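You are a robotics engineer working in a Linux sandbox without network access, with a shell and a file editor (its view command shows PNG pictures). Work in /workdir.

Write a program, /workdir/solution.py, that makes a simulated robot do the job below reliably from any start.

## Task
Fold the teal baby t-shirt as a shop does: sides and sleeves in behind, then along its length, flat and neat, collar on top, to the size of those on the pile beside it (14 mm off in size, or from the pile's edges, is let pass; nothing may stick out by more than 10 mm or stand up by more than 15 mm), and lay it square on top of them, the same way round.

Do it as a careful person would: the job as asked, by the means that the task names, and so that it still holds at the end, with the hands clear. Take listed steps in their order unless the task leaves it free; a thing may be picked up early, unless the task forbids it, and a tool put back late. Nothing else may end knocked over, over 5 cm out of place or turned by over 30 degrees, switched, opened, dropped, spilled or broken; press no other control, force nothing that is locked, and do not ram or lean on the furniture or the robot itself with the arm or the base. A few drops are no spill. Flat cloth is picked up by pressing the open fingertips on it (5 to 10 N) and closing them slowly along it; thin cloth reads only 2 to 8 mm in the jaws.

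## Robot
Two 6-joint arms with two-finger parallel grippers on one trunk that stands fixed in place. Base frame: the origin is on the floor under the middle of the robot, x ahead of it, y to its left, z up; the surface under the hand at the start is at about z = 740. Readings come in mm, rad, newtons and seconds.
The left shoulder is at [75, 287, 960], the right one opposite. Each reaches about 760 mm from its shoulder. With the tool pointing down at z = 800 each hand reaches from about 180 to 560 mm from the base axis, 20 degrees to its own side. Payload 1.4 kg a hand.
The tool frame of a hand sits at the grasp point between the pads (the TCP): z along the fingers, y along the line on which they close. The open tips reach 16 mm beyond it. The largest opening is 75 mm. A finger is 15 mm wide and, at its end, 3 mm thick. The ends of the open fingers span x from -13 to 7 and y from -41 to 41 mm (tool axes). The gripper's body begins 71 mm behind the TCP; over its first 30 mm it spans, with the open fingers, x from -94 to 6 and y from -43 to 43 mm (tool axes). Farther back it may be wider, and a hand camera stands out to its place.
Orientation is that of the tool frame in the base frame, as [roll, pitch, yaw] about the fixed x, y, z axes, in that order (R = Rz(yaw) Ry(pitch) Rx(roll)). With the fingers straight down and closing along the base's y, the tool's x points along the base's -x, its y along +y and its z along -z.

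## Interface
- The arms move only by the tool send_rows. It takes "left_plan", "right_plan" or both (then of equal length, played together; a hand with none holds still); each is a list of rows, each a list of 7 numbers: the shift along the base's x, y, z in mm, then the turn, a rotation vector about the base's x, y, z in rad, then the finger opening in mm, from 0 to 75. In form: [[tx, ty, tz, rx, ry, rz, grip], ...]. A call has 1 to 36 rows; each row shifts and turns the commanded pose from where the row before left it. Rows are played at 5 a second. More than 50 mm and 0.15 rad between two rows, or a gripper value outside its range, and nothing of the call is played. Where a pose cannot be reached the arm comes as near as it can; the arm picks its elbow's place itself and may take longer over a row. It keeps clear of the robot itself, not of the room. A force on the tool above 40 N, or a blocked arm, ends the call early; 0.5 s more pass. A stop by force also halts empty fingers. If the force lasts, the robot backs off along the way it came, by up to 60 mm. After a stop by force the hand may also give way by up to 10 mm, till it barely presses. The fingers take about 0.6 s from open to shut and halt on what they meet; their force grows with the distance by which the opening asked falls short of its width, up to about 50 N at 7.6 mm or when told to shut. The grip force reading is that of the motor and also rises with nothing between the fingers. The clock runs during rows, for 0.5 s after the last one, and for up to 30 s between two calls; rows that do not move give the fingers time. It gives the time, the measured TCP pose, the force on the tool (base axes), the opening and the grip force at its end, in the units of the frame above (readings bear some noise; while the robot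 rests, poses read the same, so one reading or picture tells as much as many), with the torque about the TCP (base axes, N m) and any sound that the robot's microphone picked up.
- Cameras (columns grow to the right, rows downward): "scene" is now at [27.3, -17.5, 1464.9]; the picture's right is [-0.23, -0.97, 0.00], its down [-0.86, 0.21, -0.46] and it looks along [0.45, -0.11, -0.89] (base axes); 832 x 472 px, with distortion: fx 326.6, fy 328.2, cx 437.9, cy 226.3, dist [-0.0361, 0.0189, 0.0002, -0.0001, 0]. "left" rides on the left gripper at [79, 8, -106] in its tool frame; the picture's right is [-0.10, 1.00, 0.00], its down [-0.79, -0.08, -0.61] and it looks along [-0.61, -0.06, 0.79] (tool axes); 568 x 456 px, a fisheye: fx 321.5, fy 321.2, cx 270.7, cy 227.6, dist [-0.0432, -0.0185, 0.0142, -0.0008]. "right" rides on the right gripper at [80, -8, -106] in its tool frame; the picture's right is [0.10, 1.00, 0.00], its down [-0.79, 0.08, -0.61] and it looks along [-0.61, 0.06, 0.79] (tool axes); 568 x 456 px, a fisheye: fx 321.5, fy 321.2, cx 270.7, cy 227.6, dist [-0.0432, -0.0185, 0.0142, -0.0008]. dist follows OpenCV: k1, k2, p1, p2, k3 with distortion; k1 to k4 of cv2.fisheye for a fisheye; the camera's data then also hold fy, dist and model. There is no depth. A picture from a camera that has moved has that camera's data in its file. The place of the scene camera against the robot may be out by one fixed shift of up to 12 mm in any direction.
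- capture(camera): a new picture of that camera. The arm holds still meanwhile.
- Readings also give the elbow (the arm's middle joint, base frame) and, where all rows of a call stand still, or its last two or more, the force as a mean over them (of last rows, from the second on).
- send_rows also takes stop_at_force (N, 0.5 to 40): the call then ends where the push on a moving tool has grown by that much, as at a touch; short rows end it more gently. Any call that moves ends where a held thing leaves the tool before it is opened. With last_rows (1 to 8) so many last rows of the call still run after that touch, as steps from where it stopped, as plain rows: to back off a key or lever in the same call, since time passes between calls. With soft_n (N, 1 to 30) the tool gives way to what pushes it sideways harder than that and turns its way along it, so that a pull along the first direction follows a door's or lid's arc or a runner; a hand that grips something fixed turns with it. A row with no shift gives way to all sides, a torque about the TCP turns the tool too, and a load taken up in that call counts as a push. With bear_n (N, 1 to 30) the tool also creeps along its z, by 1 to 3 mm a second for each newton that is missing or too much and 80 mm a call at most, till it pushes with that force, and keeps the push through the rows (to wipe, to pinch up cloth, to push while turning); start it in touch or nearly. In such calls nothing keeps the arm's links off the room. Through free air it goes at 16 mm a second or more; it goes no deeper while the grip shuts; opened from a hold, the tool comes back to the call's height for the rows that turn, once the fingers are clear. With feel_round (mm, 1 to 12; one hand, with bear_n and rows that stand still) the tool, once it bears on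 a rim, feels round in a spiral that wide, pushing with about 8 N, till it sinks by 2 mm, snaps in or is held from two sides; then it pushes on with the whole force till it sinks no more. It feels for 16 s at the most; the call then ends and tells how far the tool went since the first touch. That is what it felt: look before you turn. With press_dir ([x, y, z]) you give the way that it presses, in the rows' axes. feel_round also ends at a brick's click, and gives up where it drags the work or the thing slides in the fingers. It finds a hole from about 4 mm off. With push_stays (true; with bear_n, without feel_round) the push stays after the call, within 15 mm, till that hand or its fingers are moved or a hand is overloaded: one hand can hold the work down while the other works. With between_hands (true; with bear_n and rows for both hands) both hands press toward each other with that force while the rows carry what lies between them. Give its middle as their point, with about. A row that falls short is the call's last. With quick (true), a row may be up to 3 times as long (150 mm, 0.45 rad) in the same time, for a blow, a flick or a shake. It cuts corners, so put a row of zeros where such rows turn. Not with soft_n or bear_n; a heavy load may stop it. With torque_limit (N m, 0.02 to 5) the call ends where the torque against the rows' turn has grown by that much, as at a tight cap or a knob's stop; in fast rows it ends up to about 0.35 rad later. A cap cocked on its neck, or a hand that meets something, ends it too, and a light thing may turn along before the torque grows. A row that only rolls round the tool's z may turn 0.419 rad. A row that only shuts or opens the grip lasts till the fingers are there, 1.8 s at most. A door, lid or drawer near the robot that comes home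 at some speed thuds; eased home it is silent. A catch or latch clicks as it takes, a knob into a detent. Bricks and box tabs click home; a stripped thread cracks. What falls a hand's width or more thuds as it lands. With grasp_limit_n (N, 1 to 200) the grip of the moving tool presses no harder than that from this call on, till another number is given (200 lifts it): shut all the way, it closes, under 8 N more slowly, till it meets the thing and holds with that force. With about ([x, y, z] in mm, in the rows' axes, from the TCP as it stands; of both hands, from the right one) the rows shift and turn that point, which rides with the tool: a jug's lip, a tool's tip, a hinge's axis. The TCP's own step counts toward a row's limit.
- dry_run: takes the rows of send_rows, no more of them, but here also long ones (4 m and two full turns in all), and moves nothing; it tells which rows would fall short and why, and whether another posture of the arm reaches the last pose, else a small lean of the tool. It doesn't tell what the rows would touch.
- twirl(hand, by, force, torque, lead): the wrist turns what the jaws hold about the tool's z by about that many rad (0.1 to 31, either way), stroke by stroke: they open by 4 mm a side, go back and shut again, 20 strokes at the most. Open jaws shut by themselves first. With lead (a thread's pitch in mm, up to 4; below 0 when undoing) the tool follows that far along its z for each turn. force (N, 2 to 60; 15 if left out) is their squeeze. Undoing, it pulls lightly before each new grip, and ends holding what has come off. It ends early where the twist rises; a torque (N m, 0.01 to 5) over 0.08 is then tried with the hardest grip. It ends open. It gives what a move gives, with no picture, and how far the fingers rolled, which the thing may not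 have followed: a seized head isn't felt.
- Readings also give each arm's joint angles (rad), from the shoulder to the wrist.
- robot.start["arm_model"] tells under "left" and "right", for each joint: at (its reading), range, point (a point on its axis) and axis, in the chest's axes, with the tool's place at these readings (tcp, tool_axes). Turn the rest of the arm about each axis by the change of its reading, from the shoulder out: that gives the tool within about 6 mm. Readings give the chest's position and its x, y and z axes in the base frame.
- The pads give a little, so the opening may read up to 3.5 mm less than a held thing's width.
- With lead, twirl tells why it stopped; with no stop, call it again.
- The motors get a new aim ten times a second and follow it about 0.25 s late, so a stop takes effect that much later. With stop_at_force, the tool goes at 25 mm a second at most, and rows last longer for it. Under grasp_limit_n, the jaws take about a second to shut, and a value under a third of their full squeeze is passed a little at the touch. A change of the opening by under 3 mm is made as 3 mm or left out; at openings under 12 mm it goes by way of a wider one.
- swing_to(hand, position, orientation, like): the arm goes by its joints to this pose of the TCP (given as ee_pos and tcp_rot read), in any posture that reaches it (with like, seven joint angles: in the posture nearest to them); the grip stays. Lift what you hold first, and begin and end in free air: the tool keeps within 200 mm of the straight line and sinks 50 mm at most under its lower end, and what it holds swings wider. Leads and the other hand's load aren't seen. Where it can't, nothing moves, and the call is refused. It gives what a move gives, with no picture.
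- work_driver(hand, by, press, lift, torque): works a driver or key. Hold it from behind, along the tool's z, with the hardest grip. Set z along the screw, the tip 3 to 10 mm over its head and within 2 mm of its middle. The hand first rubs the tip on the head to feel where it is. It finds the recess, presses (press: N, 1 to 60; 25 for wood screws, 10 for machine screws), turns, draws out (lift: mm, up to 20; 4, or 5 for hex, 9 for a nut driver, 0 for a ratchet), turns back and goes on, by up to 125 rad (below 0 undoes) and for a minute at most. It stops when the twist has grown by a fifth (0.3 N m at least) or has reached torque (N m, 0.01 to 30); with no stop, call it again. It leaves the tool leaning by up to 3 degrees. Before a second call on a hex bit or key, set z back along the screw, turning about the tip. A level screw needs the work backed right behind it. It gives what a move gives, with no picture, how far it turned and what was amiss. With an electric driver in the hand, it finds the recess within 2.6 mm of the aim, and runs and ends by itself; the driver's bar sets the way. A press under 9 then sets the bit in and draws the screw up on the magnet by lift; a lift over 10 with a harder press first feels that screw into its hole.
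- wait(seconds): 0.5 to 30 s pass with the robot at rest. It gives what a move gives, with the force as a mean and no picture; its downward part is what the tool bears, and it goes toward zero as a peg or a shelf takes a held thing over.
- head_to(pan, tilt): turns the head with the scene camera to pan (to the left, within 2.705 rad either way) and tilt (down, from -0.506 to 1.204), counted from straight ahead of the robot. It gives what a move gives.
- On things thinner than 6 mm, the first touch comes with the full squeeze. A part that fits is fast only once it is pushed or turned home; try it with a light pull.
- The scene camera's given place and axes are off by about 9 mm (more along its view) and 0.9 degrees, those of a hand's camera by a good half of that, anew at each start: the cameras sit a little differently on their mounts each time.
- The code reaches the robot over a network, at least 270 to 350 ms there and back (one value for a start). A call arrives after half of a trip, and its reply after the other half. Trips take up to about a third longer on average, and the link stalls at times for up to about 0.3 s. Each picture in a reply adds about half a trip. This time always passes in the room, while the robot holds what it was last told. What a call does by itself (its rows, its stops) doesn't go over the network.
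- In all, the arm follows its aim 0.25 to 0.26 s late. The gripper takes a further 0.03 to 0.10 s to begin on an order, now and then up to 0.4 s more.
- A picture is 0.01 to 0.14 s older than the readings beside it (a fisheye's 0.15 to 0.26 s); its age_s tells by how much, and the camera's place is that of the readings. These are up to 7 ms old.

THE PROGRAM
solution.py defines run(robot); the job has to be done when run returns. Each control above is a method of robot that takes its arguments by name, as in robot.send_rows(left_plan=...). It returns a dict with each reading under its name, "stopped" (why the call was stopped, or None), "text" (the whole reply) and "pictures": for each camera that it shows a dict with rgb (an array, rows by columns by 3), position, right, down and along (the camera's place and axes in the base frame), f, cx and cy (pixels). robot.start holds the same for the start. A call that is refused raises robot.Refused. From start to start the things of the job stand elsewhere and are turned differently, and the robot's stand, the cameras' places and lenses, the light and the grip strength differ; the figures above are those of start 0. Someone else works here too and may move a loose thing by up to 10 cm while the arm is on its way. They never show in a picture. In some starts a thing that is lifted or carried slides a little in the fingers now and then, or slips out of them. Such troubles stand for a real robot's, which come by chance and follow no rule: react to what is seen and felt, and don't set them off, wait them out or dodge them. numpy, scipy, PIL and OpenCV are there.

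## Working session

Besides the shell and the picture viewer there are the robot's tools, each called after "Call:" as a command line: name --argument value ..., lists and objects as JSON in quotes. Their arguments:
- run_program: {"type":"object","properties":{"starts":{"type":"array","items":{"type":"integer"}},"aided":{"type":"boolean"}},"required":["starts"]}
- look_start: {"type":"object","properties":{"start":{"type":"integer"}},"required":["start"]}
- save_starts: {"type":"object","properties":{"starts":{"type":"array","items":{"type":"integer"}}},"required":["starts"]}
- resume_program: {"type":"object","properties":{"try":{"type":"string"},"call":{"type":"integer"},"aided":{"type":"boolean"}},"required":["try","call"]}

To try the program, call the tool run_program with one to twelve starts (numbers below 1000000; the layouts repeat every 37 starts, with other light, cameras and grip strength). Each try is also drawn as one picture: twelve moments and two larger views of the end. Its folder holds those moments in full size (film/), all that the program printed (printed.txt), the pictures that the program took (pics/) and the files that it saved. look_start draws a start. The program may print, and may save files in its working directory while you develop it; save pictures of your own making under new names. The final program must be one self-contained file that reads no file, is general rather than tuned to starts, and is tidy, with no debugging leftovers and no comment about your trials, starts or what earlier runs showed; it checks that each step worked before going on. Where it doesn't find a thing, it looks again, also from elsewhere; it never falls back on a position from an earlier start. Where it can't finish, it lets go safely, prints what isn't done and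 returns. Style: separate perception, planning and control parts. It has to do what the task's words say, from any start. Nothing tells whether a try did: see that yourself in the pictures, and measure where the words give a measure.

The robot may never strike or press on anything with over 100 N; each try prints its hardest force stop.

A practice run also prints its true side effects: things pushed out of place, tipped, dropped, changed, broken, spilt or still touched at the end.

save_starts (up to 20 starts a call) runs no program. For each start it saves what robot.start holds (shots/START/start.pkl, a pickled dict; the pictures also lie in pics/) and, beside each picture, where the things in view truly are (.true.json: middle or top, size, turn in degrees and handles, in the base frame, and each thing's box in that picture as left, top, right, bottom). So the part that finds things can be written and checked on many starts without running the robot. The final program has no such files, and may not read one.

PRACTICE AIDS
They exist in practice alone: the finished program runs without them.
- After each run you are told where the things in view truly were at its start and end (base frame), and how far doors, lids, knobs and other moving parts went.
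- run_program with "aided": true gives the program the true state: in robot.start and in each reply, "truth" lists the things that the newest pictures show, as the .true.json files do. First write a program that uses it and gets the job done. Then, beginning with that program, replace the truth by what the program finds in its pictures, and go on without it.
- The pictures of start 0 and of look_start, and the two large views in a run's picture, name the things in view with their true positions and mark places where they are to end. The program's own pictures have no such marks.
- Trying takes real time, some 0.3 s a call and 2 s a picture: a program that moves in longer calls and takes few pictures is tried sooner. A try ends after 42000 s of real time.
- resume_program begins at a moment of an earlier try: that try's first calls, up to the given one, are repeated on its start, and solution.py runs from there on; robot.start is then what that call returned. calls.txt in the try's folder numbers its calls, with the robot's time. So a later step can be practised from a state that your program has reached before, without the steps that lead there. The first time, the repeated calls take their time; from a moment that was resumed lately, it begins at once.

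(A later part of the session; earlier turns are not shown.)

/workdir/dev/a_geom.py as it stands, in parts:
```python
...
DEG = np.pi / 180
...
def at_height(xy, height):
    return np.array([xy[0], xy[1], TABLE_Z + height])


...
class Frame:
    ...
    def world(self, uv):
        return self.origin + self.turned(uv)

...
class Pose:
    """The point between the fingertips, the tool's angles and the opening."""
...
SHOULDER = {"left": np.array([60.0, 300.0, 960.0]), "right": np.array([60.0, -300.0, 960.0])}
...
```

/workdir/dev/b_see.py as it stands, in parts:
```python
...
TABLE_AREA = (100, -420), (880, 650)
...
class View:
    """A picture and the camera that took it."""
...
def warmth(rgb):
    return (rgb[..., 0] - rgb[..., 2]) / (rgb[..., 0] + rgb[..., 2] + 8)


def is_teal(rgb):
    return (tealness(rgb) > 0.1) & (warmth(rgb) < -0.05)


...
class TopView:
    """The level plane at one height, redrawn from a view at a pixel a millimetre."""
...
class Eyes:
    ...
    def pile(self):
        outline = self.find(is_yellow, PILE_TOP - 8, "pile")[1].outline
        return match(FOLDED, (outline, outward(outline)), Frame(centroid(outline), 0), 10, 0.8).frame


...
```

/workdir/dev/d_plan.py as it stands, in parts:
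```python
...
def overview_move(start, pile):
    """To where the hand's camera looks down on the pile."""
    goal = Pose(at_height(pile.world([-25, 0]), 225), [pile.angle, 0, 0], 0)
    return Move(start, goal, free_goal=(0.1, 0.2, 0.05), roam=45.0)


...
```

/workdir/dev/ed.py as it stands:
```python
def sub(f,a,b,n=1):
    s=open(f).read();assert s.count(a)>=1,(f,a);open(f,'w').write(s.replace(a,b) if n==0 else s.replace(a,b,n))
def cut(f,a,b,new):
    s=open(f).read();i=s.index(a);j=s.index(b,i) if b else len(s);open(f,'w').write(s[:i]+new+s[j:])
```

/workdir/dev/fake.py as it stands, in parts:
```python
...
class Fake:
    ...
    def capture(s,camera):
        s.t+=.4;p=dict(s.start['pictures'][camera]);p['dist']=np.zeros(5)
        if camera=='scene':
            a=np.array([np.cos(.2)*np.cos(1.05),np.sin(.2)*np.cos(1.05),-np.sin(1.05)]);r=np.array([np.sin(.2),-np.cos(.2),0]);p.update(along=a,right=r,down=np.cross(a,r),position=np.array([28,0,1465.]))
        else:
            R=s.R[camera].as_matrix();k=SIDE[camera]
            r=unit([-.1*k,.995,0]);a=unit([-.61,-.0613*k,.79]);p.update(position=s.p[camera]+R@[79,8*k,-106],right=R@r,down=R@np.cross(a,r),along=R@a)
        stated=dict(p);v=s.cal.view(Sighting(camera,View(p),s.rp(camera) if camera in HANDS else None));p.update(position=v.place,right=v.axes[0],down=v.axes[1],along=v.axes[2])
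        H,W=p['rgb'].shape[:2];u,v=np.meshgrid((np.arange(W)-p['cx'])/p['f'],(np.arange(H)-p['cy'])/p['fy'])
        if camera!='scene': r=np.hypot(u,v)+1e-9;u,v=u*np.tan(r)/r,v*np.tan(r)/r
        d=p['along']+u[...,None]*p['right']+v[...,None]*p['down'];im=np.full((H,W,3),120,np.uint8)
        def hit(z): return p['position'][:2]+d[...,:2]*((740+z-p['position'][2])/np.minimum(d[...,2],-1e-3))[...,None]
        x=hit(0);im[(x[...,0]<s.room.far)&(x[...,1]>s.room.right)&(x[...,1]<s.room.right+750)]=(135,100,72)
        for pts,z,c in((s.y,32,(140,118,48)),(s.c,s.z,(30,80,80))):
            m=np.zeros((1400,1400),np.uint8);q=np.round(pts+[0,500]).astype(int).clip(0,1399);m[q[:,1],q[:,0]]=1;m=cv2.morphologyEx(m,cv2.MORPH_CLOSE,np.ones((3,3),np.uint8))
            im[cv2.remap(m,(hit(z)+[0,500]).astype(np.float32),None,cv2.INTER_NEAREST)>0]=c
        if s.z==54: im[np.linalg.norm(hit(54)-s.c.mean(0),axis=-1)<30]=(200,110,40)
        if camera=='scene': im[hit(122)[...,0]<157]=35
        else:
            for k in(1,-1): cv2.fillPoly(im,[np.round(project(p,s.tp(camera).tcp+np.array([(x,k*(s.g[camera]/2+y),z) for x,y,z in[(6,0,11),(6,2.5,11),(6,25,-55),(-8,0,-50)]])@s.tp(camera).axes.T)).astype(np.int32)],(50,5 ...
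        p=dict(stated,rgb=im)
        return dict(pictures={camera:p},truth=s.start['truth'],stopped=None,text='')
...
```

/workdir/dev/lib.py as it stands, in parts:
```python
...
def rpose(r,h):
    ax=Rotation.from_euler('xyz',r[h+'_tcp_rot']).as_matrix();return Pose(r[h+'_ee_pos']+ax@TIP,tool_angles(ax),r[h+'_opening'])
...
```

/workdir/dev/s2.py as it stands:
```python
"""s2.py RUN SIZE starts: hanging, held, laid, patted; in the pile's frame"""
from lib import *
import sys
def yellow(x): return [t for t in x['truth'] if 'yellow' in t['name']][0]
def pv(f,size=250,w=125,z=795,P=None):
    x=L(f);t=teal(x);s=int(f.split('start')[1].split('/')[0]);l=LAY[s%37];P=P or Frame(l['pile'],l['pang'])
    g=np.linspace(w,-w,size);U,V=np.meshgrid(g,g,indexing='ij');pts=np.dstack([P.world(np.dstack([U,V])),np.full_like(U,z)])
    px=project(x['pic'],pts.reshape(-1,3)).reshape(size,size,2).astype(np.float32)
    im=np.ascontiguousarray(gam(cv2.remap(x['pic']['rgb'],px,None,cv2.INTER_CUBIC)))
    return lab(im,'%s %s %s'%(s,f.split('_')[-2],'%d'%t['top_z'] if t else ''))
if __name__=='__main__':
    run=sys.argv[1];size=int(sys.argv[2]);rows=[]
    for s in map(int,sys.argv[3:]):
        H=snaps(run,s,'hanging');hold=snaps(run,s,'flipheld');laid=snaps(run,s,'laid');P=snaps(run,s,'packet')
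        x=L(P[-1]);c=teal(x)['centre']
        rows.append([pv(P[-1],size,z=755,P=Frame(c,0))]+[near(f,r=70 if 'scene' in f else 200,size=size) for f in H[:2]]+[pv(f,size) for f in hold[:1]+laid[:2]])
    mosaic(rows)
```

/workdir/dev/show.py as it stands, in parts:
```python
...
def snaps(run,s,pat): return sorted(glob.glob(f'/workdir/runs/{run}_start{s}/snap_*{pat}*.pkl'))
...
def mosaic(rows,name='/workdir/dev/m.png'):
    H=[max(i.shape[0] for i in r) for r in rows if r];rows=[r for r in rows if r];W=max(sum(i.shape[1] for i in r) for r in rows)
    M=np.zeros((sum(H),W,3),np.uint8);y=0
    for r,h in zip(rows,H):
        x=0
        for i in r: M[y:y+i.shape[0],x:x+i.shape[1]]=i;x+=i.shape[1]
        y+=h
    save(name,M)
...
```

```bash
cd /workdir/dev; cat e_ctl.py; cat all.sh mk.sh r1.sh lg.sh; cat s12.py t24.py
```

```text
# ----------------------------------------------------------------------------------------------------- control

class Arms:
    """Plays paths of real poses. command: what the robot was last told, in terms of its own readings."""

    def __init__(self, robot):
        self.robot, self.reading = robot, robot.start
        self.room = Room(900, -600, Calibration().errors)
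        self.command = {h: self.read(h) for h in HANDS}
        DBG.arms = self  # DEV

    def real(self, hand, pose):
        return convert(self.room.errors[hand].real, [pose])[0]

    @property
    def aim(self):
        return {h: self.real(h, pose) for h, pose in self.command.items()}

    def read(self, hand):
        axes = Rotation.from_euler("xyz", self.reading[hand + "_tcp_rot"]).as_matrix()
        return Pose(self.reading[hand + "_ee_pos"] + axes @ TIP, tool_angles(axes), min(75.0, self.opening(hand)))

    def opening(self, hand):
        return float(self.reading[hand + "_opening"])

    def plan(self, moves, step=42.0, hover=0.0):
        return DBG.spare(self.room, plan_moves(self.room, moves, step, hover, self.aim))  # DEV
        return plan_moves(self.room, moves, step, hover, self.aim)

    def route(self, goals, starts=None):
        """Free paths to these poses, clear of the room and of the other arm."""
        paths = self.plan({h: Move((starts or self.aim)[h], goal, roam=45.0) for h, goal in goals.items()})
        return {h: path[1:] for h, path in paths.items()}

    def play(self, paths, **options):
        """True if all rows were played; otherwise the aims are set to where the hands are: after a stop, both."""
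        dense = {h: [self.aim[h]] for h in paths}
        for k in range(max(len(path) for path in paths.values())):
            goals = {h: path[min(k, len(path) - 1)] for h, path in paths.items()}
            count = max(len(line(dense[h][-1], goal)) for h, goal in goals.items())
            for h, goal in goals.items():
                dense[h] += line(dense[h][-1], goal, least=count)
        told = {h: [self.command[h]] + convert(self.room.errors[h].read, path[1:]) for h, path in dense.items()}
        rows = {h: [[*(b.tcp - a.tcp), *turn_between(a.axes, b.axes), float(np.clip(b.grip, 0, 75))]
                    for a, b in zip(path, path[1:])] for h, path in told.items()}
        for first in range(0, len(next(iter(rows.values()))), 36):
            plans = {h + "_plan": np.array(r[first:first + 36]).tolist() for h, r in rows.items()}
            self.reading = self.robot.send_rows(**plans, **options)
            for h, path in told.items():
                self.command[h] = path[min(first + 36, len(path) - 1)]
            DBG.call(self, dense, options)  # DEV
            if self.reading["stopped"] or "out of reach" in self.reading["text"]:
                for h in HANDS if self.reading["stopped"] else paths:
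                    self.command[h] = self.read(h).moved(grip=self.command[h].grip)
                return False
        return True

    def move(self, paths):
        if not self.play(paths):
            raise Again("a hand was stopped on its way")

    def bear(self, paths, force):
        """Plays the paths with the fingertips pressing down."""
        played = self.play(paths, bear_n=force, press_dir=[0, 0, -1])
        for h in paths:
            self.command[h] = self.command[h].moved((self.read(h).tip[2] - 6 * played - self.command[h].tip[2]) * UP)
        return played

    def park(self, hands=HANDS):
        self.move(self.route({h: PARK[h] for h in hands}))

    def back_off(self):
        """Opens the hands where they are and takes them out of the way."""
        low = [h for h in HANDS if self.aim[h].tip[2] < TABLE_Z + 150]
        self.play({h: [self.aim[h].moved(6 * UP, max(self.aim[h].grip, 24))] * 3 for h in HANDS})
        if low:
            self.play({h: line(self.aim[h], self.aim[h].moved(45 * UP), 15) for h in low})
        self.play(self.route(PARK))

    def hover(self, poses, height):
        way = self.route({h: p.moved((height + 16) * UP) for h, p in poses.items()})
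        self.move({h: way[h] + [p.moved(height * UP)] for h, p in poses.items()})

    def touch(self, hand, pose):
        """Feels down for the table, on which the hand should stand in this pose, and sets its known height right.
        A hand that leans far skids rather than presses; then it is set down anew, more lightly."""
        force = 9 if pose.angles[1] > 31 * DEG and abs(pose.angles[2]) < 15 * DEG else 12
        for _ in range(3):
            start = self.aim[hand]
            met = not self.play({hand: line(start, pose.moved(-18 * UP), 1.5)}, stop_at_force=force)
            off = self.real(hand, self.read(hand)).tip - pose.tip
            DBG.p('touch', hand, met, off[2], 'skid', np.hypot(*off[:2]), force)  # DEV
            if not met or np.hypot(*off[:2]) > 9:
                self.move({hand: [self.aim[hand].moved(z * UP) for z in (20, 45, 40)]})
                self.command[hand] = self.read(hand).moved(grip=pose.grip)
                self.move({hand: [pose.moved(z * UP) for z in (20, 15, 12, 10)]})
                force = 6
            elif start.tip[2] - self.aim[hand].tip[2] > 2:
                self.room.errors[hand].shift -= np.clip(off[2], -8, 8) * UP
                return

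    def pinch(self, grabs):
        """Sets the open fingertips on the cloth, presses, and closes them along it."""
        closing = {h: grab.closing() for h, grab in grabs.items()}
        self.move({h: [poses[0].moved(z * UP) for z in (20, 15, 12, 10)] for h, poses in closing.items()})
        for hand, poses in closing.items():
            self.touch(hand, poses[0])
        paths = {h: poses[:1] * 3 + poses + [poses[-1].moved(0.3 * grabs[h].inward)] for h, poses in closing.items()}
        force = max(grab.cloth.force for grab in grabs.values())
        if not self.bear(paths, force):
            self.bear({h: [p for p in path if p.grip <= self.opening(h)] + path[-1:] for h, path in paths.items()}, force)

    def carry(self, paths):
        """Moves held cloth. If a hold is lost before most of the way is done, the cloth is laid back."""
        if self.play({h: path[1:] + path[-1:] for h, path in paths.items()}):
            if all(self.opening(h) > 0.5 for h in paths):
                return
        hand, path = next(iter(paths.items()))
        done = int(np.argmin([np.linalg.norm(p.tip - self.aim[hand].tip) for p in path]))
        DBG.p('CARRY STOPPED', done, len(path))  # DEV
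        if done > 0.7 * len(path):
            self.play({h: path[done:] for h, path in paths.items()})
            return
        self.play({h: path[done::-1] for h, path in paths.items()})
        raise Again("the cloth slipped out of the fingers")

    def settle(self, hands):
        """The soft joints stop short of their aim: it is set on by as much."""
        lags = {h: self.aim[h].tip - self.real(h, self.read(h)).tip for h in hands}
        paths = {h: [self.aim[h].moved(np.clip(lag, -10, 10))] * 2 for h, lag in lags.items() if np.linalg.norm(lag) > 4}
        if paths:
            self.play(paths)

    def release(self, grabs, opening, out):
        steps = {h: release_moves(grab, self.aim[h], opening, out) for h, grab in grabs.items()}
        away = self.plan({h: move for h, (_, move) in steps.items()}, 14)
        way = self.route({h: PARK[h] for h in grabs}, {h: away[h][-1] for h in grabs})
        if not self.play({h: steps[h][0] + away[h][1:] + way[h] for h in grabs}):
            self.back_off()

    def press_along(self, tracks, force):
        """Sets the fingertips on the cloth, takes it along the tracks and rises from it."""
        paths = self.plan(tracks, 13, 40)
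        way = self.route({h: path[0].moved(50 * UP) for h, path in paths.items()})
        self.move({h: way[h] + [path[0].moved(z * UP) for z in (30, 15, 5)] for h, path in paths.items()})
        self.bear({h: path[:1] * 5 + path[1:] + path[-1:] for h, path in paths.items()}, force)
        self.move({h: [self.aim[h].moved(z * UP) for z in (25, 50)] for h in paths})
#!/bin/bash
cd /workdir/dev
(python3 fake.py $(seq 0 2 36) > /tmp/fa.txt 2>&1 &  python3 fake.py $(seq 1 2 35) > /tmp/fb.txt 2>&1; wait)
cat /tmp/fa.txt /tmp/fb.txt | grep -v "^The shirt is" | awk '/worst/{ if (substr($7,2)+0<1) printf "%s %s%s%s; ",$1,$7,$8,$9; next} {print}'; echo
for i in $(seq 0 36); do grep -h SPARE /tmp/fk/$i/log.txt | awk -v i=$i '$2<-1{printf "%s:%s %s %s %s; ",i,$2,$3,$4,$5}'; done; echo
for i in $(seq 0 36); do echo -n "$i:"; grep -hE "SLID|SHORT [1-9]|Error" /tmp/fk/$i/log.txt | tr -d '\n' | sed -E 's/SLID//g; s/\.[0-9 ]//g; s/  */ /g'; echo -n " "; done
#!/bin/bash
cd /workdir/dev; cat "$@" > ../solution.py; python3 -m py_compile ../solution.py && echo built; date
#!/bin/bash
for d in $(ls -d ../runs/$1_start* | sort -t t -k3 -n); do [ -d $d ] || continue; s=${d##*start}; echo -n "$s($((s%37))): "; sed -n '/^PILE/,$p' $d/log.txt | grep -E "ROLL|ASTRAY|PINCH|LIFTED|HOLDING|LAID|FINAL|AGAIN|GIVE" | sed -E 's/\. /  /g; s/\.\]/]/g; s/ +/ /g; s/\[ /[/g; s/ \]/]/g; s/ yaw .*//; s/PINCH left/P/' | tr '\n' ';' | sed -E 's/^(ASTRAY[^;]*;)*(ASTRAY[^;]*;ROLL)/\2/' | sed 's/HOLDING/H/g;s/ASTRAY/A/g' | cut -c1-420; echo; done
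#!/bin/bash
# lg.sh RUN START [pattern]
grep -E "${3:-HELD|FOLDED|PINCH|PACKET|PILE|SHOVED|ROLL|LAID|RESULT|FINAL|AGAIN|GIVE UP|STOP|REACH|Error}" /workdir/runs/$1_start$2/log.txt | sed -E 's/^ +//; s/\. /  /g; s/ +/ /g' | cut -c1-${W:-150}
"""top views by the left hand's camera, in the true pile frame"""
from s4 import *
run=sys.argv[1];size=int(sys.argv[2]);ims=[];w=115
for d in sorted(glob.glob(f'/workdir/runs/{run}_start*/topview.pkl')):
    s=int(d.split('start')[1].split('/')[0]);place,axes,o,a=pickle.load(open(d,'rb'));x=L(snaps(run,s,'top')[-1]);v=View(x['pic']);v.place,v.axes=place,axes
    P=Frame(o,a);g=np.linspace(w,-w,size);U,V=np.meshgrid(g,g,indexing='ij');xy=P.world(np.dstack([U,V]))
    px=v.pixels(np.dstack([xy,np.full_like(U,797)])).astype(np.float32);rgb=cv2.remap(x['pic']['rgb'],px,None,cv2.INTER_LINEAR)
    m=cv2.morphologyEx(is_teal(cv2.GaussianBlur(rgb.astype(np.float32),(0,0),1)).astype(np.uint8),cv2.MORPH_OPEN,np.ones((5,5),np.uint8))>0
    im=np.ascontiguousarray(gam(rgb));q=(w-np.array([(81.5,89),(-81.5,89),(-81.5,-89),(81.5,-89)]))*size/(2*w)
    cv2.polylines(im,[np.round(q*16).astype(np.int32)],True,(255,255,0),1,cv2.LINE_AA,4)
    if m.any(): print(s,'u %.0f %.0f v %.0f %.0f  W %.0f'%(U[m].min(),U[m].max(),V[m].min(),V[m].max(),np.ptp(V[m])))
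    ims.append(lab(im,str(s)))
n=1400//size
mosaic([ims[k:k+n] for k in range(0,len(ims),n)])
"""true end state in the true pile frame"""
from s4 import *
for run in sys.argv[1:]:
  for d in sorted(glob.glob(f'/workdir/runs/{run}_start*')):
    if not os.path.isdir(d): continue
    s=int(d.split('start')[1]);la=[f for f in snaps(run,s,'laid') if 'scene' in f]
    if not la: continue
    x=L(la[-1]);P=pframe(x);t=teal(x);c=P.local(np.array(t['corners'])[:,:2]);n=P.local(t['neck'][:2])
    print(s,'centre',P.local(t['centre'][:2]).round(),'neck',n.round(),'corners',str(c.round().astype(int).tolist()).replace(' ',''),'top',teal(L(la[0]))['top_z'],t['top_z'],'neck-near %.0f'%(n[0]-c[:,0].min()),'W %.0f'%np.ptp(c[:,1]))
```

```bash
cd /workdir/dev; python3 - <<'E'
from ed import sub
sub('fake.py',"        if camera=='scene': im[hit(122)","        if s.z==54: im[np.linalg.norm(hit(54)-s.c.mean(0),axis=-1)<30]=(200,110,40)\n        if camera=='scene': im[hit(122)")
E
cat s4.py | head -40; cat lib.py | head -40
```

```text
"""overlay views in the true pile frame"""
from s2 import *
import functools
@functools.lru_cache(None)
def camshift(run,s):
    x=L(snaps(run,s,'pile')[0]);y=yellow(x)
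    o=TopView(View(x['pic']),*TABLE_AREA,PILE_TOP-8).patch(is_yellow).outline
    F=match(FOLDED,(o,outward(o)),Frame(centroid(o),0),10,0.8).frame
    return F.origin-y['centre'][:2],F.angle-(y['yaw']+90)*DEG
def pframe(x):
    y=yellow(x);return Frame(y['centre'][:2],(y['yaw']+90)*DEG)
def ov(f,size=260,w=120,z=796,off=(0,0)):
    run=f.split('runs/')[1][:3];s=int(f.split('start')[1].split('/')[0]);x=L(f);t=teal(x)
    try: P=pframe(x)
    except Exception: l=LAY[s%37];P=Frame(l['pile'],l['pang'])
    P=Frame(P.world(off),P.angle)
    d,a=camshift(run,s);Q=Frame(P.origin+d,P.angle)
    im=pv(f,size,w,z,Q)
    def px(uv): uv=np.atleast_2d(uv);return np.stack([(w-uv[:,1]),(w-uv[:,0])],-1)*size/(2*w)
    cv2.polylines(im,[np.round(px([(89,81.5),(89,-81.5),(-89,-81.5),(-89,81.5)])*16).astype(np.int32)],True,(255,255,0),1,cv2.LINE_AA,4)
    if t:
        for key,c in (('corners',(255,0,0)),('own_corners',(0,0,255)),('neck',(255,255,255)),('centre',(0,0,0))):
            for q in px(P.local(np.atleast_2d(t[key])[:,:2])): cv2.circle(im,tuple(int(v) for v in q),2,c,-1)
    return im
def nums(f):
    x=L(f);t=teal(x);P=pframe(x)
    return 'c %s neck %s corners %s top %d'%(P.local(t['centre'][:2]).round(),P.local(t['neck'][:2]).round(),str(P.local(np.array(t['corners'])[:,:2]).round().tolist()).replace('.0',''),t['top_z'])
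if __name__=='__main__':
    run=sys.argv[1];size=int(sys.argv[2]);rows=[]
    for s in map(int,sys.argv[3:]):
        laid=snaps(run,s,'laid');rows.append([ov(f,size) for f in laid[:5]])
        for f in laid: print(s,nums(f))
    mosaic(rows)
import os
for f in ('a_geom.py','b_see.py','c_kin.py'): exec(open('/workdir/dev/'+f).read())
from show import *
LAY={int(k):v for k,v in json.load(open('/workdir/dev/layouts.json')).items()}
np.set_printoptions(precision=1,suppress=True,linewidth=200)
def rpose(r,h):
    ax=Rotation.from_euler('xyz',r[h+'_tcp_rot']).as_matrix();return Pose(r[h+'_ee_pos']+ax@TIP,tool_angles(ax),r[h+'_opening'])
def tv_im(tv,polys=(),pts=()):
    im=np.ascontiguousarray(gam(tv.rgb.clip(0,255)))
    for p,c in polys: cv2.polylines(im,[np.round((p-tv.low)*16).astype(np.int32)],True,c,1,cv2.LINE_AA,4)
    for p,c in pts:
        for q in np.atleast_2d(p): cv2.circle(im,tuple(int(v) for v in np.round(q-tv.low)),1,c,-1)
    return np.ascontiguousarray(im.transpose(1,0,2)[::-1,::-1])
```

```bash
cd /workdir/dev; export OMP_NUM_THREADS=1; cat > t30.py <<'E'
"""face_up counts"""
from s4 import *
def count(f,h):
    x=L(f);tv=TopView(View(x['pic']),*TABLE_AREA,h)
    mask = cv2.morphologyEx(is_teal(tv.rgb).astype(np.uint8), cv2.MORPH_OPEN, np.ones((3, 3), np.uint8))
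    contours = sorted(cv2.findContours(mask, cv2.RETR_EXTERNAL, cv2.CHAIN_APPROX_NONE)[0],key=cv2.contourArea,reverse=True)
    enclosed = cv2.drawContours(np.zeros_like(mask), contours, 0, 1, cv2.FILLED) > mask
    return int((warmth(tv.rgb[enclosed]) > 0.15).sum())
for run in sys.argv[1:]:
  for d in sorted(glob.glob(f'/workdir/runs/{run}_start*')):
    if not os.path.isdir(d): continue
    s=int(d.split('start')[1])
    print(run,s,{t:[count(f,h) for f in snaps(run,s,t) if 'scene' in f] for t,h in(('packet',8),('slid',8),('laid',48))})
E
python3 t30.py 034 035 036
```

```text
034 2 {'packet': [0, 0], 'slid': [0], 'laid': [3189, 3093]}
034 27 {'packet': [0, 0], 'slid': [0, 0], 'laid': [3148, 3266]}
034 30 {'packet': [0, 0], 'slid': [0], 'laid': [2783, 3348]}
034 38 {'packet': [0, 0], 'slid': [0], 'laid': [3243, 3064]}
034 41 {'packet': [0, 0], 'slid': [0], 'laid': [3475, 3223]}
034 42 {'packet': [0, 0], 'slid': [0], 'laid': [2951, 3085]}
034 46 {'packet': [0, 0], 'slid': [0, 0, 0], 'laid': [3096, 3323]}
034 47 {'packet': [0, 0], 'slid': [0], 'laid': [2783, 2792]}
034 48 {'packet': [0, 0], 'slid': [0, 0], 'laid': [3292, 2991]}
034 53 {'packet': [0, 0], 'slid': [0], 'laid': [3017, 2704]}
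034 63 {'packet': [0, 0], 'slid': [0], 'laid': [3279, 3409]}
034 72 {'packet': [0, 0], 'slid': [0], 'laid': [2972, 3121]}
035 109 {'packet': [0, 0], 'slid': [0], 'laid': [3589, 3781]}
035 43 {'packet': [0, 0], 'slid': [0], 'laid': [3643, 3439]}
035 49 {'packet': [0, 0], 'slid': [0], 'laid': [3577, 3220]}
035 52 {'packet': [0, 0], 'slid': [0], 'laid': [3495, 3265]}
035 54 {'packet': [0, 0], 'slid': [0], 'laid': [3499, 3481]}
035 55 {'packet': [0, 0], 'slid': [0], 'laid': [3723, 3311]}
035 59 {'packet': [0, 0], 'slid': [0, 0], 'laid': [2416, 2551]}
035 60 {'packet': [0, 0], 'slid': [0], 'laid': [3568, 3182]}
035 75 {'packet': [0, 0], 'slid': [0, 0], 'laid': [2752, 2809]}
035 83 {'packet': [0, 0], 'slid': [0], 'laid': [3266, 3354]}
035 85 {'packet': [0, 0], 'slid': [0], 'laid': [3074, 3164]}
035 90 {'packet': [0, 0], 'slid': [0], 'laid': [3270, 3264]}
036 111 {'packet': [0, 0], 'slid': [0], 'laid': [3419, 3510]}
036 117 {'packet': [0, 0], 'slid': [0], 'laid': [3650, 3337]}
036 118 {'packet': [0, 0], 'slid': [0], 'laid': [3064, 3345]}
036 124 {'packet': [0, 0], 'slid': [0], 'laid': [3580, 3562]}
036 125 {'packet': [0, 0], 'slid': [0], 'laid': [3188, 3146]}
036 127 {'packet': [0, 0], 'slid': [0], 'laid': [2881, 2769]}
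036 128 {'packet': [0, 0], 'slid': [0], 'laid': [3432, 3128]}
036 133 {'packet': [0, 0], 'slid': [0, 0], 'laid': [3571, 3513]}
036 134 {'packet': [0, 0], 'slid': [0], 'laid': [3345, 3384]}
036 135 {'packet': [0, 0], 'slid': [0], 'laid': [4394, 3727]}
036 140 {'packet': [0, 0, 0], 'slid': [0, 0, 0], 'laid': [3319, 3422]}
036 146 {'packet': [0, 0], 'slid': [0], 'laid': [3075, 3110]}
```

```bash
cd /workdir/dev; export OMP_NUM_THREADS=1; ./mk.sh a_geom.py b_see.py c_kin.py d_plan.py e_ctl.py z_dbg.py j_job.py; timeout 500 python3 fake.py 35 17; tail -12 /tmp/fk/35/log.txt | cut -c1-200
```

```text
built
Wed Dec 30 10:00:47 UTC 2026
The shirt is folded and lies on the pile.
35 t 248 cpu 40 worst (-4, 'lReach', 26, 8) box [-85. -80.] [89. 82.]
The shirt is folded and lies on the pile.
17 t 231 cpu 38 worst (-15, 'lReach', 9, 8) box [-86. -81.] [88. 81.]
 t230.1 w39 n9 bear |l tip [305 338 789] err [ 0  0 -2.2] r[-0 0 -0] F [0 0 0] op 40.0 
 t231.3 w39 n3 |l tip [305 338 839] err [-0.1 -0  6 ] r[-0 0 -0] F [0 0 0] op 40.0 
 t233.2 w39 n6 |l tip [277 352 802] err [-0.1 -0  6 ] r[-0 0 -0] F [0 0 0] op 40.0 
 t235.6 w39 n9 bear |l tip [277 352 789] err [ 0  0 -2.2] r[-0 0 -0] F [0 0 0] op 40.0 
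 t236.9 w39 n3 |l tip [277 352 839] err [-0.1 -0  6 ] r[-0 0 -0] F [0 0 0] op 40.0 
 t238.7 w39 n6 |l tip [269 360 802] err [-0.1 -0  6 ] r[-0 0 0] F [0 0 0] op 40.0 
 t241.2 w40 n9 bear |l tip [269 360 789] err [ 0  0 -2.1] r[-0 0 0] F [0 0 0] op 40.0 
 t242.4 w40 n3 |l tip [269 360 839] err [-0.1 -0  6 ] r[-0 0 0] F [0 0 0] op 40.0 
 t244.5 w40 n7 |l tip [286 300 971] err [-0.1 0  6 ] r[-0 0 -0] F [0 0 0] op 0.0 
 t247.5 w40 n10 |l tip [265 420 971] err [-0.1 -0  6 ] r[ 0 0 -0] F [0 0 0] op 40.0 
FINAL [-84.1 -84.1] [96.  84.1] off 7.0
   TRUE laid [[361, -45, 742], 749, [521, -50, 742]] pile [311, 286, -24]
```

```bash
cd /workdir/dev; export OMP_NUM_THREADS=1; (./all.sh > /tmp/all.txt 2>&1 &) ; sleep 570; cat /tmp/all.txt; cat /tmp/fa.txt /tmp/fb.txt | grep -c worst
```

```text
25
```

```bash
sleep 270; cat /tmp/all.txt; cat /tmp/fa.txt /tmp/fb.txt | grep -c worst
```

```text
0 (-22,'lReach',9,; 2 (-1,'HH',79,; 6 (-4,'rReach',36,; 8 (-14,'rFurn',40,; 14 (-15,'rReach',43,; 16 (-8,'rReach',36,; 20 (-26,'lReach',15,; 22 (-15,'rReach',37,; 24 (-53,'rReach',38,; 26 (-64,'rReach',44,; 28 (-7,'rReach',37,; Not done: matching the pile's size and edges (it lies on the pile, but 20 mm off in size or from the edges).
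32 (-38,'rReach',37,; 34 (-5,'rReach',38,; 36 (-16,'rReach',36,; 1 (-35,'rReach',36,; 3 (-18,'lReach',9,; 11 (-3,'rReach',36,; 13 (-6,'rReach',36,; 15 (0,'lReach',26,; 17 (-15,'lReach',9,; 19 (-6,'lReach',9,; 21 (-2,'lReach',9,; 29 (-7,'lReach',9,; 31 (-2,'lReach',26,; 33 (-7,'rReach',38,; 35 (-4,'lReach',26,; 
6:-4 rFurn 13/14 cal; 8:-2 HH 14/16 locate; 9:-26 rFurn 12/13 cal; 10:-8 rFurn 13/14 cal; 12:-3 rFurn 13/14 cal; 13:-24 rFurn 13/14 cal; 26:-50 rFurn 16/17 cal; 36:-5 HH 15/17 locate; 
0: 1: 52 2: 58 3: 17 4: 44 5: 6: 7: 8: 21 9: 59 10: 14 11: 55 12: 13: 14: 15: 16: 17: 17 18: 16 19: 20: 21: 22: 39 23: 24: 25: 26: 27: 60 28: 13 29: 14 30: 31: 41 32: 43 33: 34: 35: 56 36: 37
```

```bash
cd /workdir/dev; grep -h SPARE ../runs/03[456]_start*/log.txt | awk '$2<0' | sort | uniq -c | head -20; grep -E "FINAL|LAID|HOLDING" /tmp/fk/30/log.txt; grep -E "^30 " /tmp/fa.txt; head -30 /tmp/fk/26/log.txt | cut -c1-160
```

```text
      1    SPARE -1 HH 13/15 locate
      1    SPARE -1 rFurn 13/14 cal
      1    SPARE -14 rFurn 13/14 cal
      1    SPARE -17 rFurn 12/13 cal
      1    SPARE -2 rTable 0/15 pinched
      2    SPARE -3 rFurn 11/12 cal
      1    SPARE -3 rFurn 13/14 cal
      1    SPARE -35 rFurn 14/15 cal
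      1    SPARE -4 rFurn 12/13 cal
      1    SPARE -6 rFurn 14/15 cal
      1    SPARE -7 HH 1/15 held
      1    SPARE -7 rFurn 13/14 cal
HOLDING [1.2 1.6] 4.2 [-14.5  56.8] 6.5
LAID [-0.6  0.9] -1.2 [186.2 161.6]
FINAL [-69.4 -86.1] [96.1 81.5] off 19.6
30 t 222 cpu 39 worst (4, 'lReach', 185, 2) box [-86. -83.] [88. 79.]
 t3.6 w1 n7 |l tip [265 420 965] err [0 0 0] r[-0 0 -0] F [0 0 0] op 40.0 |r tip [ 198 -220 985] err [0 0 0] r[0 0 0] F [0 0 0] op 40.0 
   TRUE start [[444, 42, 742], 749, [604, 48, 742]] pile [371, 417, 14]
   TRUE start [[444, 42, 742], 749, [604, 48, 742]] pile [371, 417, 14]
 t8.2 w5 n16 |l tip [289 200 830] err [0 0 0] r[ 0 -0 -0] F [0 0 0] op 60.0 
 t12.1 w7 n14 |l tip [320 161 830] err [0 0 0] r[-0 0 0] F [0 0 0] op 60.0 
 t14.7 w9 n8 |l tip [429 195 840] err [0 0 0] r[-0 -0 0] F [0 0 0] op 60.0 
 t19.4 w10 n18 |l tip [372 103 820] err [0 0 0] r[-0 -0 -0] F [0 0 0] op 60.0 
 t22.2 w12 n9 |l tip [263 89 850] err [ 0 -0 0] r[-0 0 -0] F [0 0 0] op 60.0 
 t24.6 w13 n7 |l tip [306 10 815] err [0 0 0] r[ 0 -0 -0] F [0 0 0] op 60.0 
 t27.7 w15 n10 |l tip [ 281 -131 840] err [0 0 0] r[ 0 -0 -0] F [0 0 0] op 60.0 
 t32.1 w16 n17 |l tip [265 420 965] err [0 0 0] r[ 0 -0 -0] F [0 0 0] op 40.0 
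 t36.2 w19 n17 |r tip [ 301 -140 830] err [0 0 0] r[-0 -0 -0] F [0 0 0] op 60.0 
 t39.8 w19 n13 |r tip [330 -99 830] err [0 0 0] r[0 0 0] F [0 0 0] op 60.0 
 t43.3 w20 n12 |r tip [ 441 -125 840] err [0 0 0] r[0 0 0] F [0 0 0] op 60.0 
 t47.7 w20 n17 |r tip [377 -37 820] err [0 0 0] r[ 0 -0 -0] F [0 0 0] op 60.0 
 t50.2 w21 n7 |r tip [267 -31 850] err [0 0 0] r[-0 -0 -0] F [0 0 0] op 60.0 
 t52.6 w21 n7 |r tip [304 50 815] err [0 0 0] r[ 0 -0 -0] F [0 0 0] op 60.0 
 t55.5 w22 n9 |r tip [269 189 840] err [0 0 0] r[-0 -0 -0] F [0 0 0] op 60.0 
   SPARE -50 rFurn 16/17 cal
 t59.9 w24 n17 |r tip [ 198 -220 985] err [0 0 0] r[ 0 -0 -0] F [0 0 0] op 40.0 
CALIBRATED 15 100 [-0.5  0.1 -0.8  1.1 -1.6  1.7] [-0.4  1.2  0.1  5.6 -0.5 -2.5]
   TRUE start [[444, 42, 742], 749, [604, 48, 742]] pile [371, 417, 14]
room (np.int64(674), np.int64(-198)) [258.7  33.9] 2.6
   TRUE locate [[444, 42, 742], 749, [604, 48, 742]] pile [371, 417, 14]
locate [-1.1  0. ] 2.6 100
   TRUE locate [[444, 42, 742], 749, [604, 48, 742]] pile [371, 417, 14]
locate [-0. -0.] 2.6 100
 t64.8 w33 n15 |l tip [496 247 768] err [0 0 0] r[ 0 -0 -0] F [0 0 0] op 35.0 |r tip [260 159 769] err [0 0 0] r[ 0 0 -0] F [0 0 0] op 37.0 
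   TRUE hover [[444, 42, 742], 749, [604, 48, 742]] pile [371, 417, 14]
unmoved is_teal 100 1341
```

```bash
cd /workdir/dev; tail -5 /tmp/fk/30/log.txt | cut -c1-200; for i in $(seq 0 36); do echo -n "$i:"; grep FINAL /tmp/fk/$i/log.txt | awk '{gsub(/[\[\]]/," "); printf "%s,%s ",$2,$NF}'; done; echo; python3 - <<'E'
from s4 import *
ims=[]
for i in (30,5,35):
    x=L(sorted(glob.glob(f'/tmp/fk/{i}/snap*top*'))[-1]);r=x['reading'];print(i,rpose(r,'left').angles/DEG,rpose(r,'left').tip);ims.append(cv2.resize(x['pic']['rgb'],(426,342)))
mosaic([ims])
E
```

```text
FINAL [-69.4 -86.1] [96.1 81.5] off 19.6
   TRUE laid [[522, 39, 742], 749, [682, 27, 742]] pile [549, 410, -5]
GIVE UP it lies on the pile, but 20 mm off in size or from the edges 
 t220.4 w44 n4 |l tip [265 420 977] err [0 0 6] r[0 0 0] F [0 0 0] op 40.0 |r tip [ 198 -220 991] err [-0 0 0] r[-0 -0 0] F [0 0 0] op 40.0 
 t221.6 w44 n3 |l tip [265 420 971] err [0 0 6] r[0 0 0] F [0 0 0] op 40.0 |r tip [ 198 -220 985] err [0 0 0] r[-0 0 -0] F [0 0 0] op 40.0 
0:-84.3,6.6 1:-84.7,5.2 2:-85.1,6.0 3:-85.4,5.7 4:-84.1,5.5 5:-84.9,7.0 6:-85.5,5.1 7:-84.8,6.8 8:-84.7,7.1 9:-85.1,6.5 10:-85.2,5.0 11:-84.8,5.0 12:-85.7,4.6 13:-86.5,4.8 14:-84.7,6.9 15:-83.2,8.1 16:-84.,7.8 17:-85.2,6.0 18:-84.7,6.1 19:-84.8,6.2 20:-84.3,7.4 21:-84.6,7.1 22:-85.,4.0 23:-84.9,5.8 24:-84.9,7.5 25:-84.6,6.8 26:-85.,6.8 27:-85.4,4.1 28:-85.,4.0 29:-85.4,4.6 30:-69.4,19.6 31:-85.1,5.2 32:-85.2,4.7 33:-84.7,7.0 34:-84.6,7.2 35:-84.1,7.0 36:-85.2,5.9 
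30 [-5.3 16.5 -0.2] [520.1 410.2 968.9]
5 [11.2 13.5  0.4] [481.8 468.2 977.6]
35 [-26.7  -1.8  -3.1] [285.9 303.  970.6]
```

View /workdir/dev/m.png

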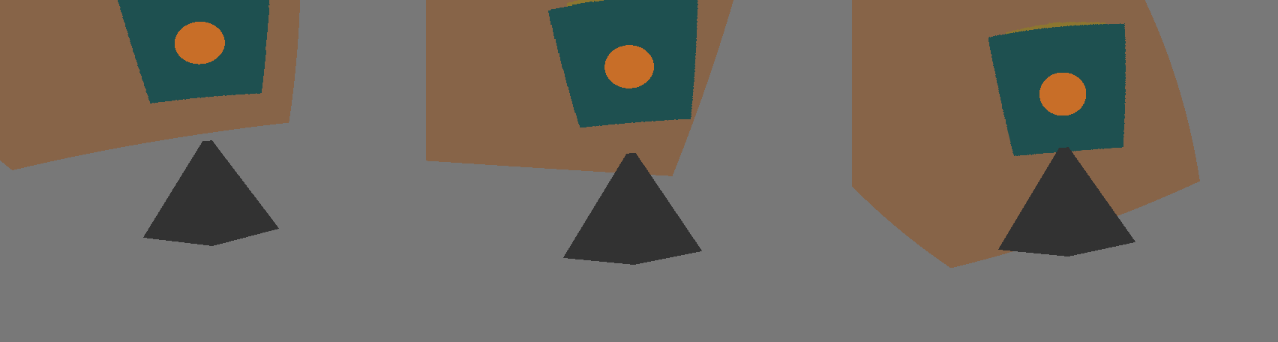

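```bash
cd /workdir/dev; export OMP_NUM_THREADS=1; python3 - <<'E'
from ed import sub
sub('d_plan.py','''    """To where the hand's camera looks down on the pile."""
    goal = Pose(at_height(pile.world([-25, 0]), 225), [pile.angle, 0, 0], 0)
''','''    """To where the hand's camera looks down on the pile: for a distant one, from farther back."""
    back = max(np.linalg.norm(pile.origin - SHOULDER["left"][:2]) - 440, 0)
    goal = Pose(at_height(pile.world([-25 - back, 0]), 225), [pile.angle, back / 400, 0], 0)
''')
E
./mk.sh a_geom.py b_see.py c_kin.py d_plan.py e_ctl.py z_dbg.py j_job.py; (python3 fake.py 30 24 16 > /tmp/fa.txt & python3 fake.py 5 23 6 > /tmp/fb.txt; wait); cat /tmp/fa.txt /tmp/fb.txt; for i in 30 24 16 5 23 6; do grep -h FINAL /tmp/fk/$i/log.txt; done; ls ../runs | grep -E "^03[0-9]_start" | grep -v png | sed 's/.*start//' | awk '{print $1%37}' | sort -n | uniq -c | awk '{printf "%s:%s ",$2,$1}'
```

```text
built
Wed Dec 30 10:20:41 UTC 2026
The shirt is folded and lies on the pile.
30 t 218 cpu 38 worst (2, 'lReach', 213, 2) box [-86. -83.] [88. 79.]
The shirt is folded and lies on the pile.
24 t 217 cpu 35 worst (-53, 'rReach', 38, 1) box [-85. -83.] [89. 79.]
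The shirt is folded and lies on the pile.
16 t 217 cpu 35 worst (-8, 'rReach', 36, 8) box [-85. -82.] [89. 80.]
The shirt is folded and lies on the pile.
5 t 231 cpu 42 worst (1, 'rReach', 106, 3) box [-85. -80.] [89. 82.]
The shirt is folded and lies on the pile.
23 t 219 cpu 34 worst (3, 'lReach', 214, 4) box [-86. -82.] [88. 80.]
The shirt is folded and lies on the pile.
6 t 219 cpu 53 worst (-4, 'rReach', 36, 8) box [-86. -80.] [88. 82.]
FINAL [-83.1 -86. ] [97.3 81.6] off 8.3
FINAL [-84.9 -86.3] [96.5 82.2] off 7.5
FINAL [-83.5 -87.2] [97.1 81.4] off 8.1
FINAL [-83.5 -84.9] [96.8 83.4] off 7.8
FINAL [-84.9 -85.8] [94.8 81.8] off 5.8
FINAL [-85.5 -83.8] [94.1 83.9] off 5.1
0:5 1:3 2:4 4:1 5:5 6:2 7:1 8:3 9:6 10:1 11:6 12:1 13:1 14:5 15:1 16:7 17:2 18:1 22:2 23:2 24:5 26:2 27:4 29:1 30:5 33:2 35:6 
```

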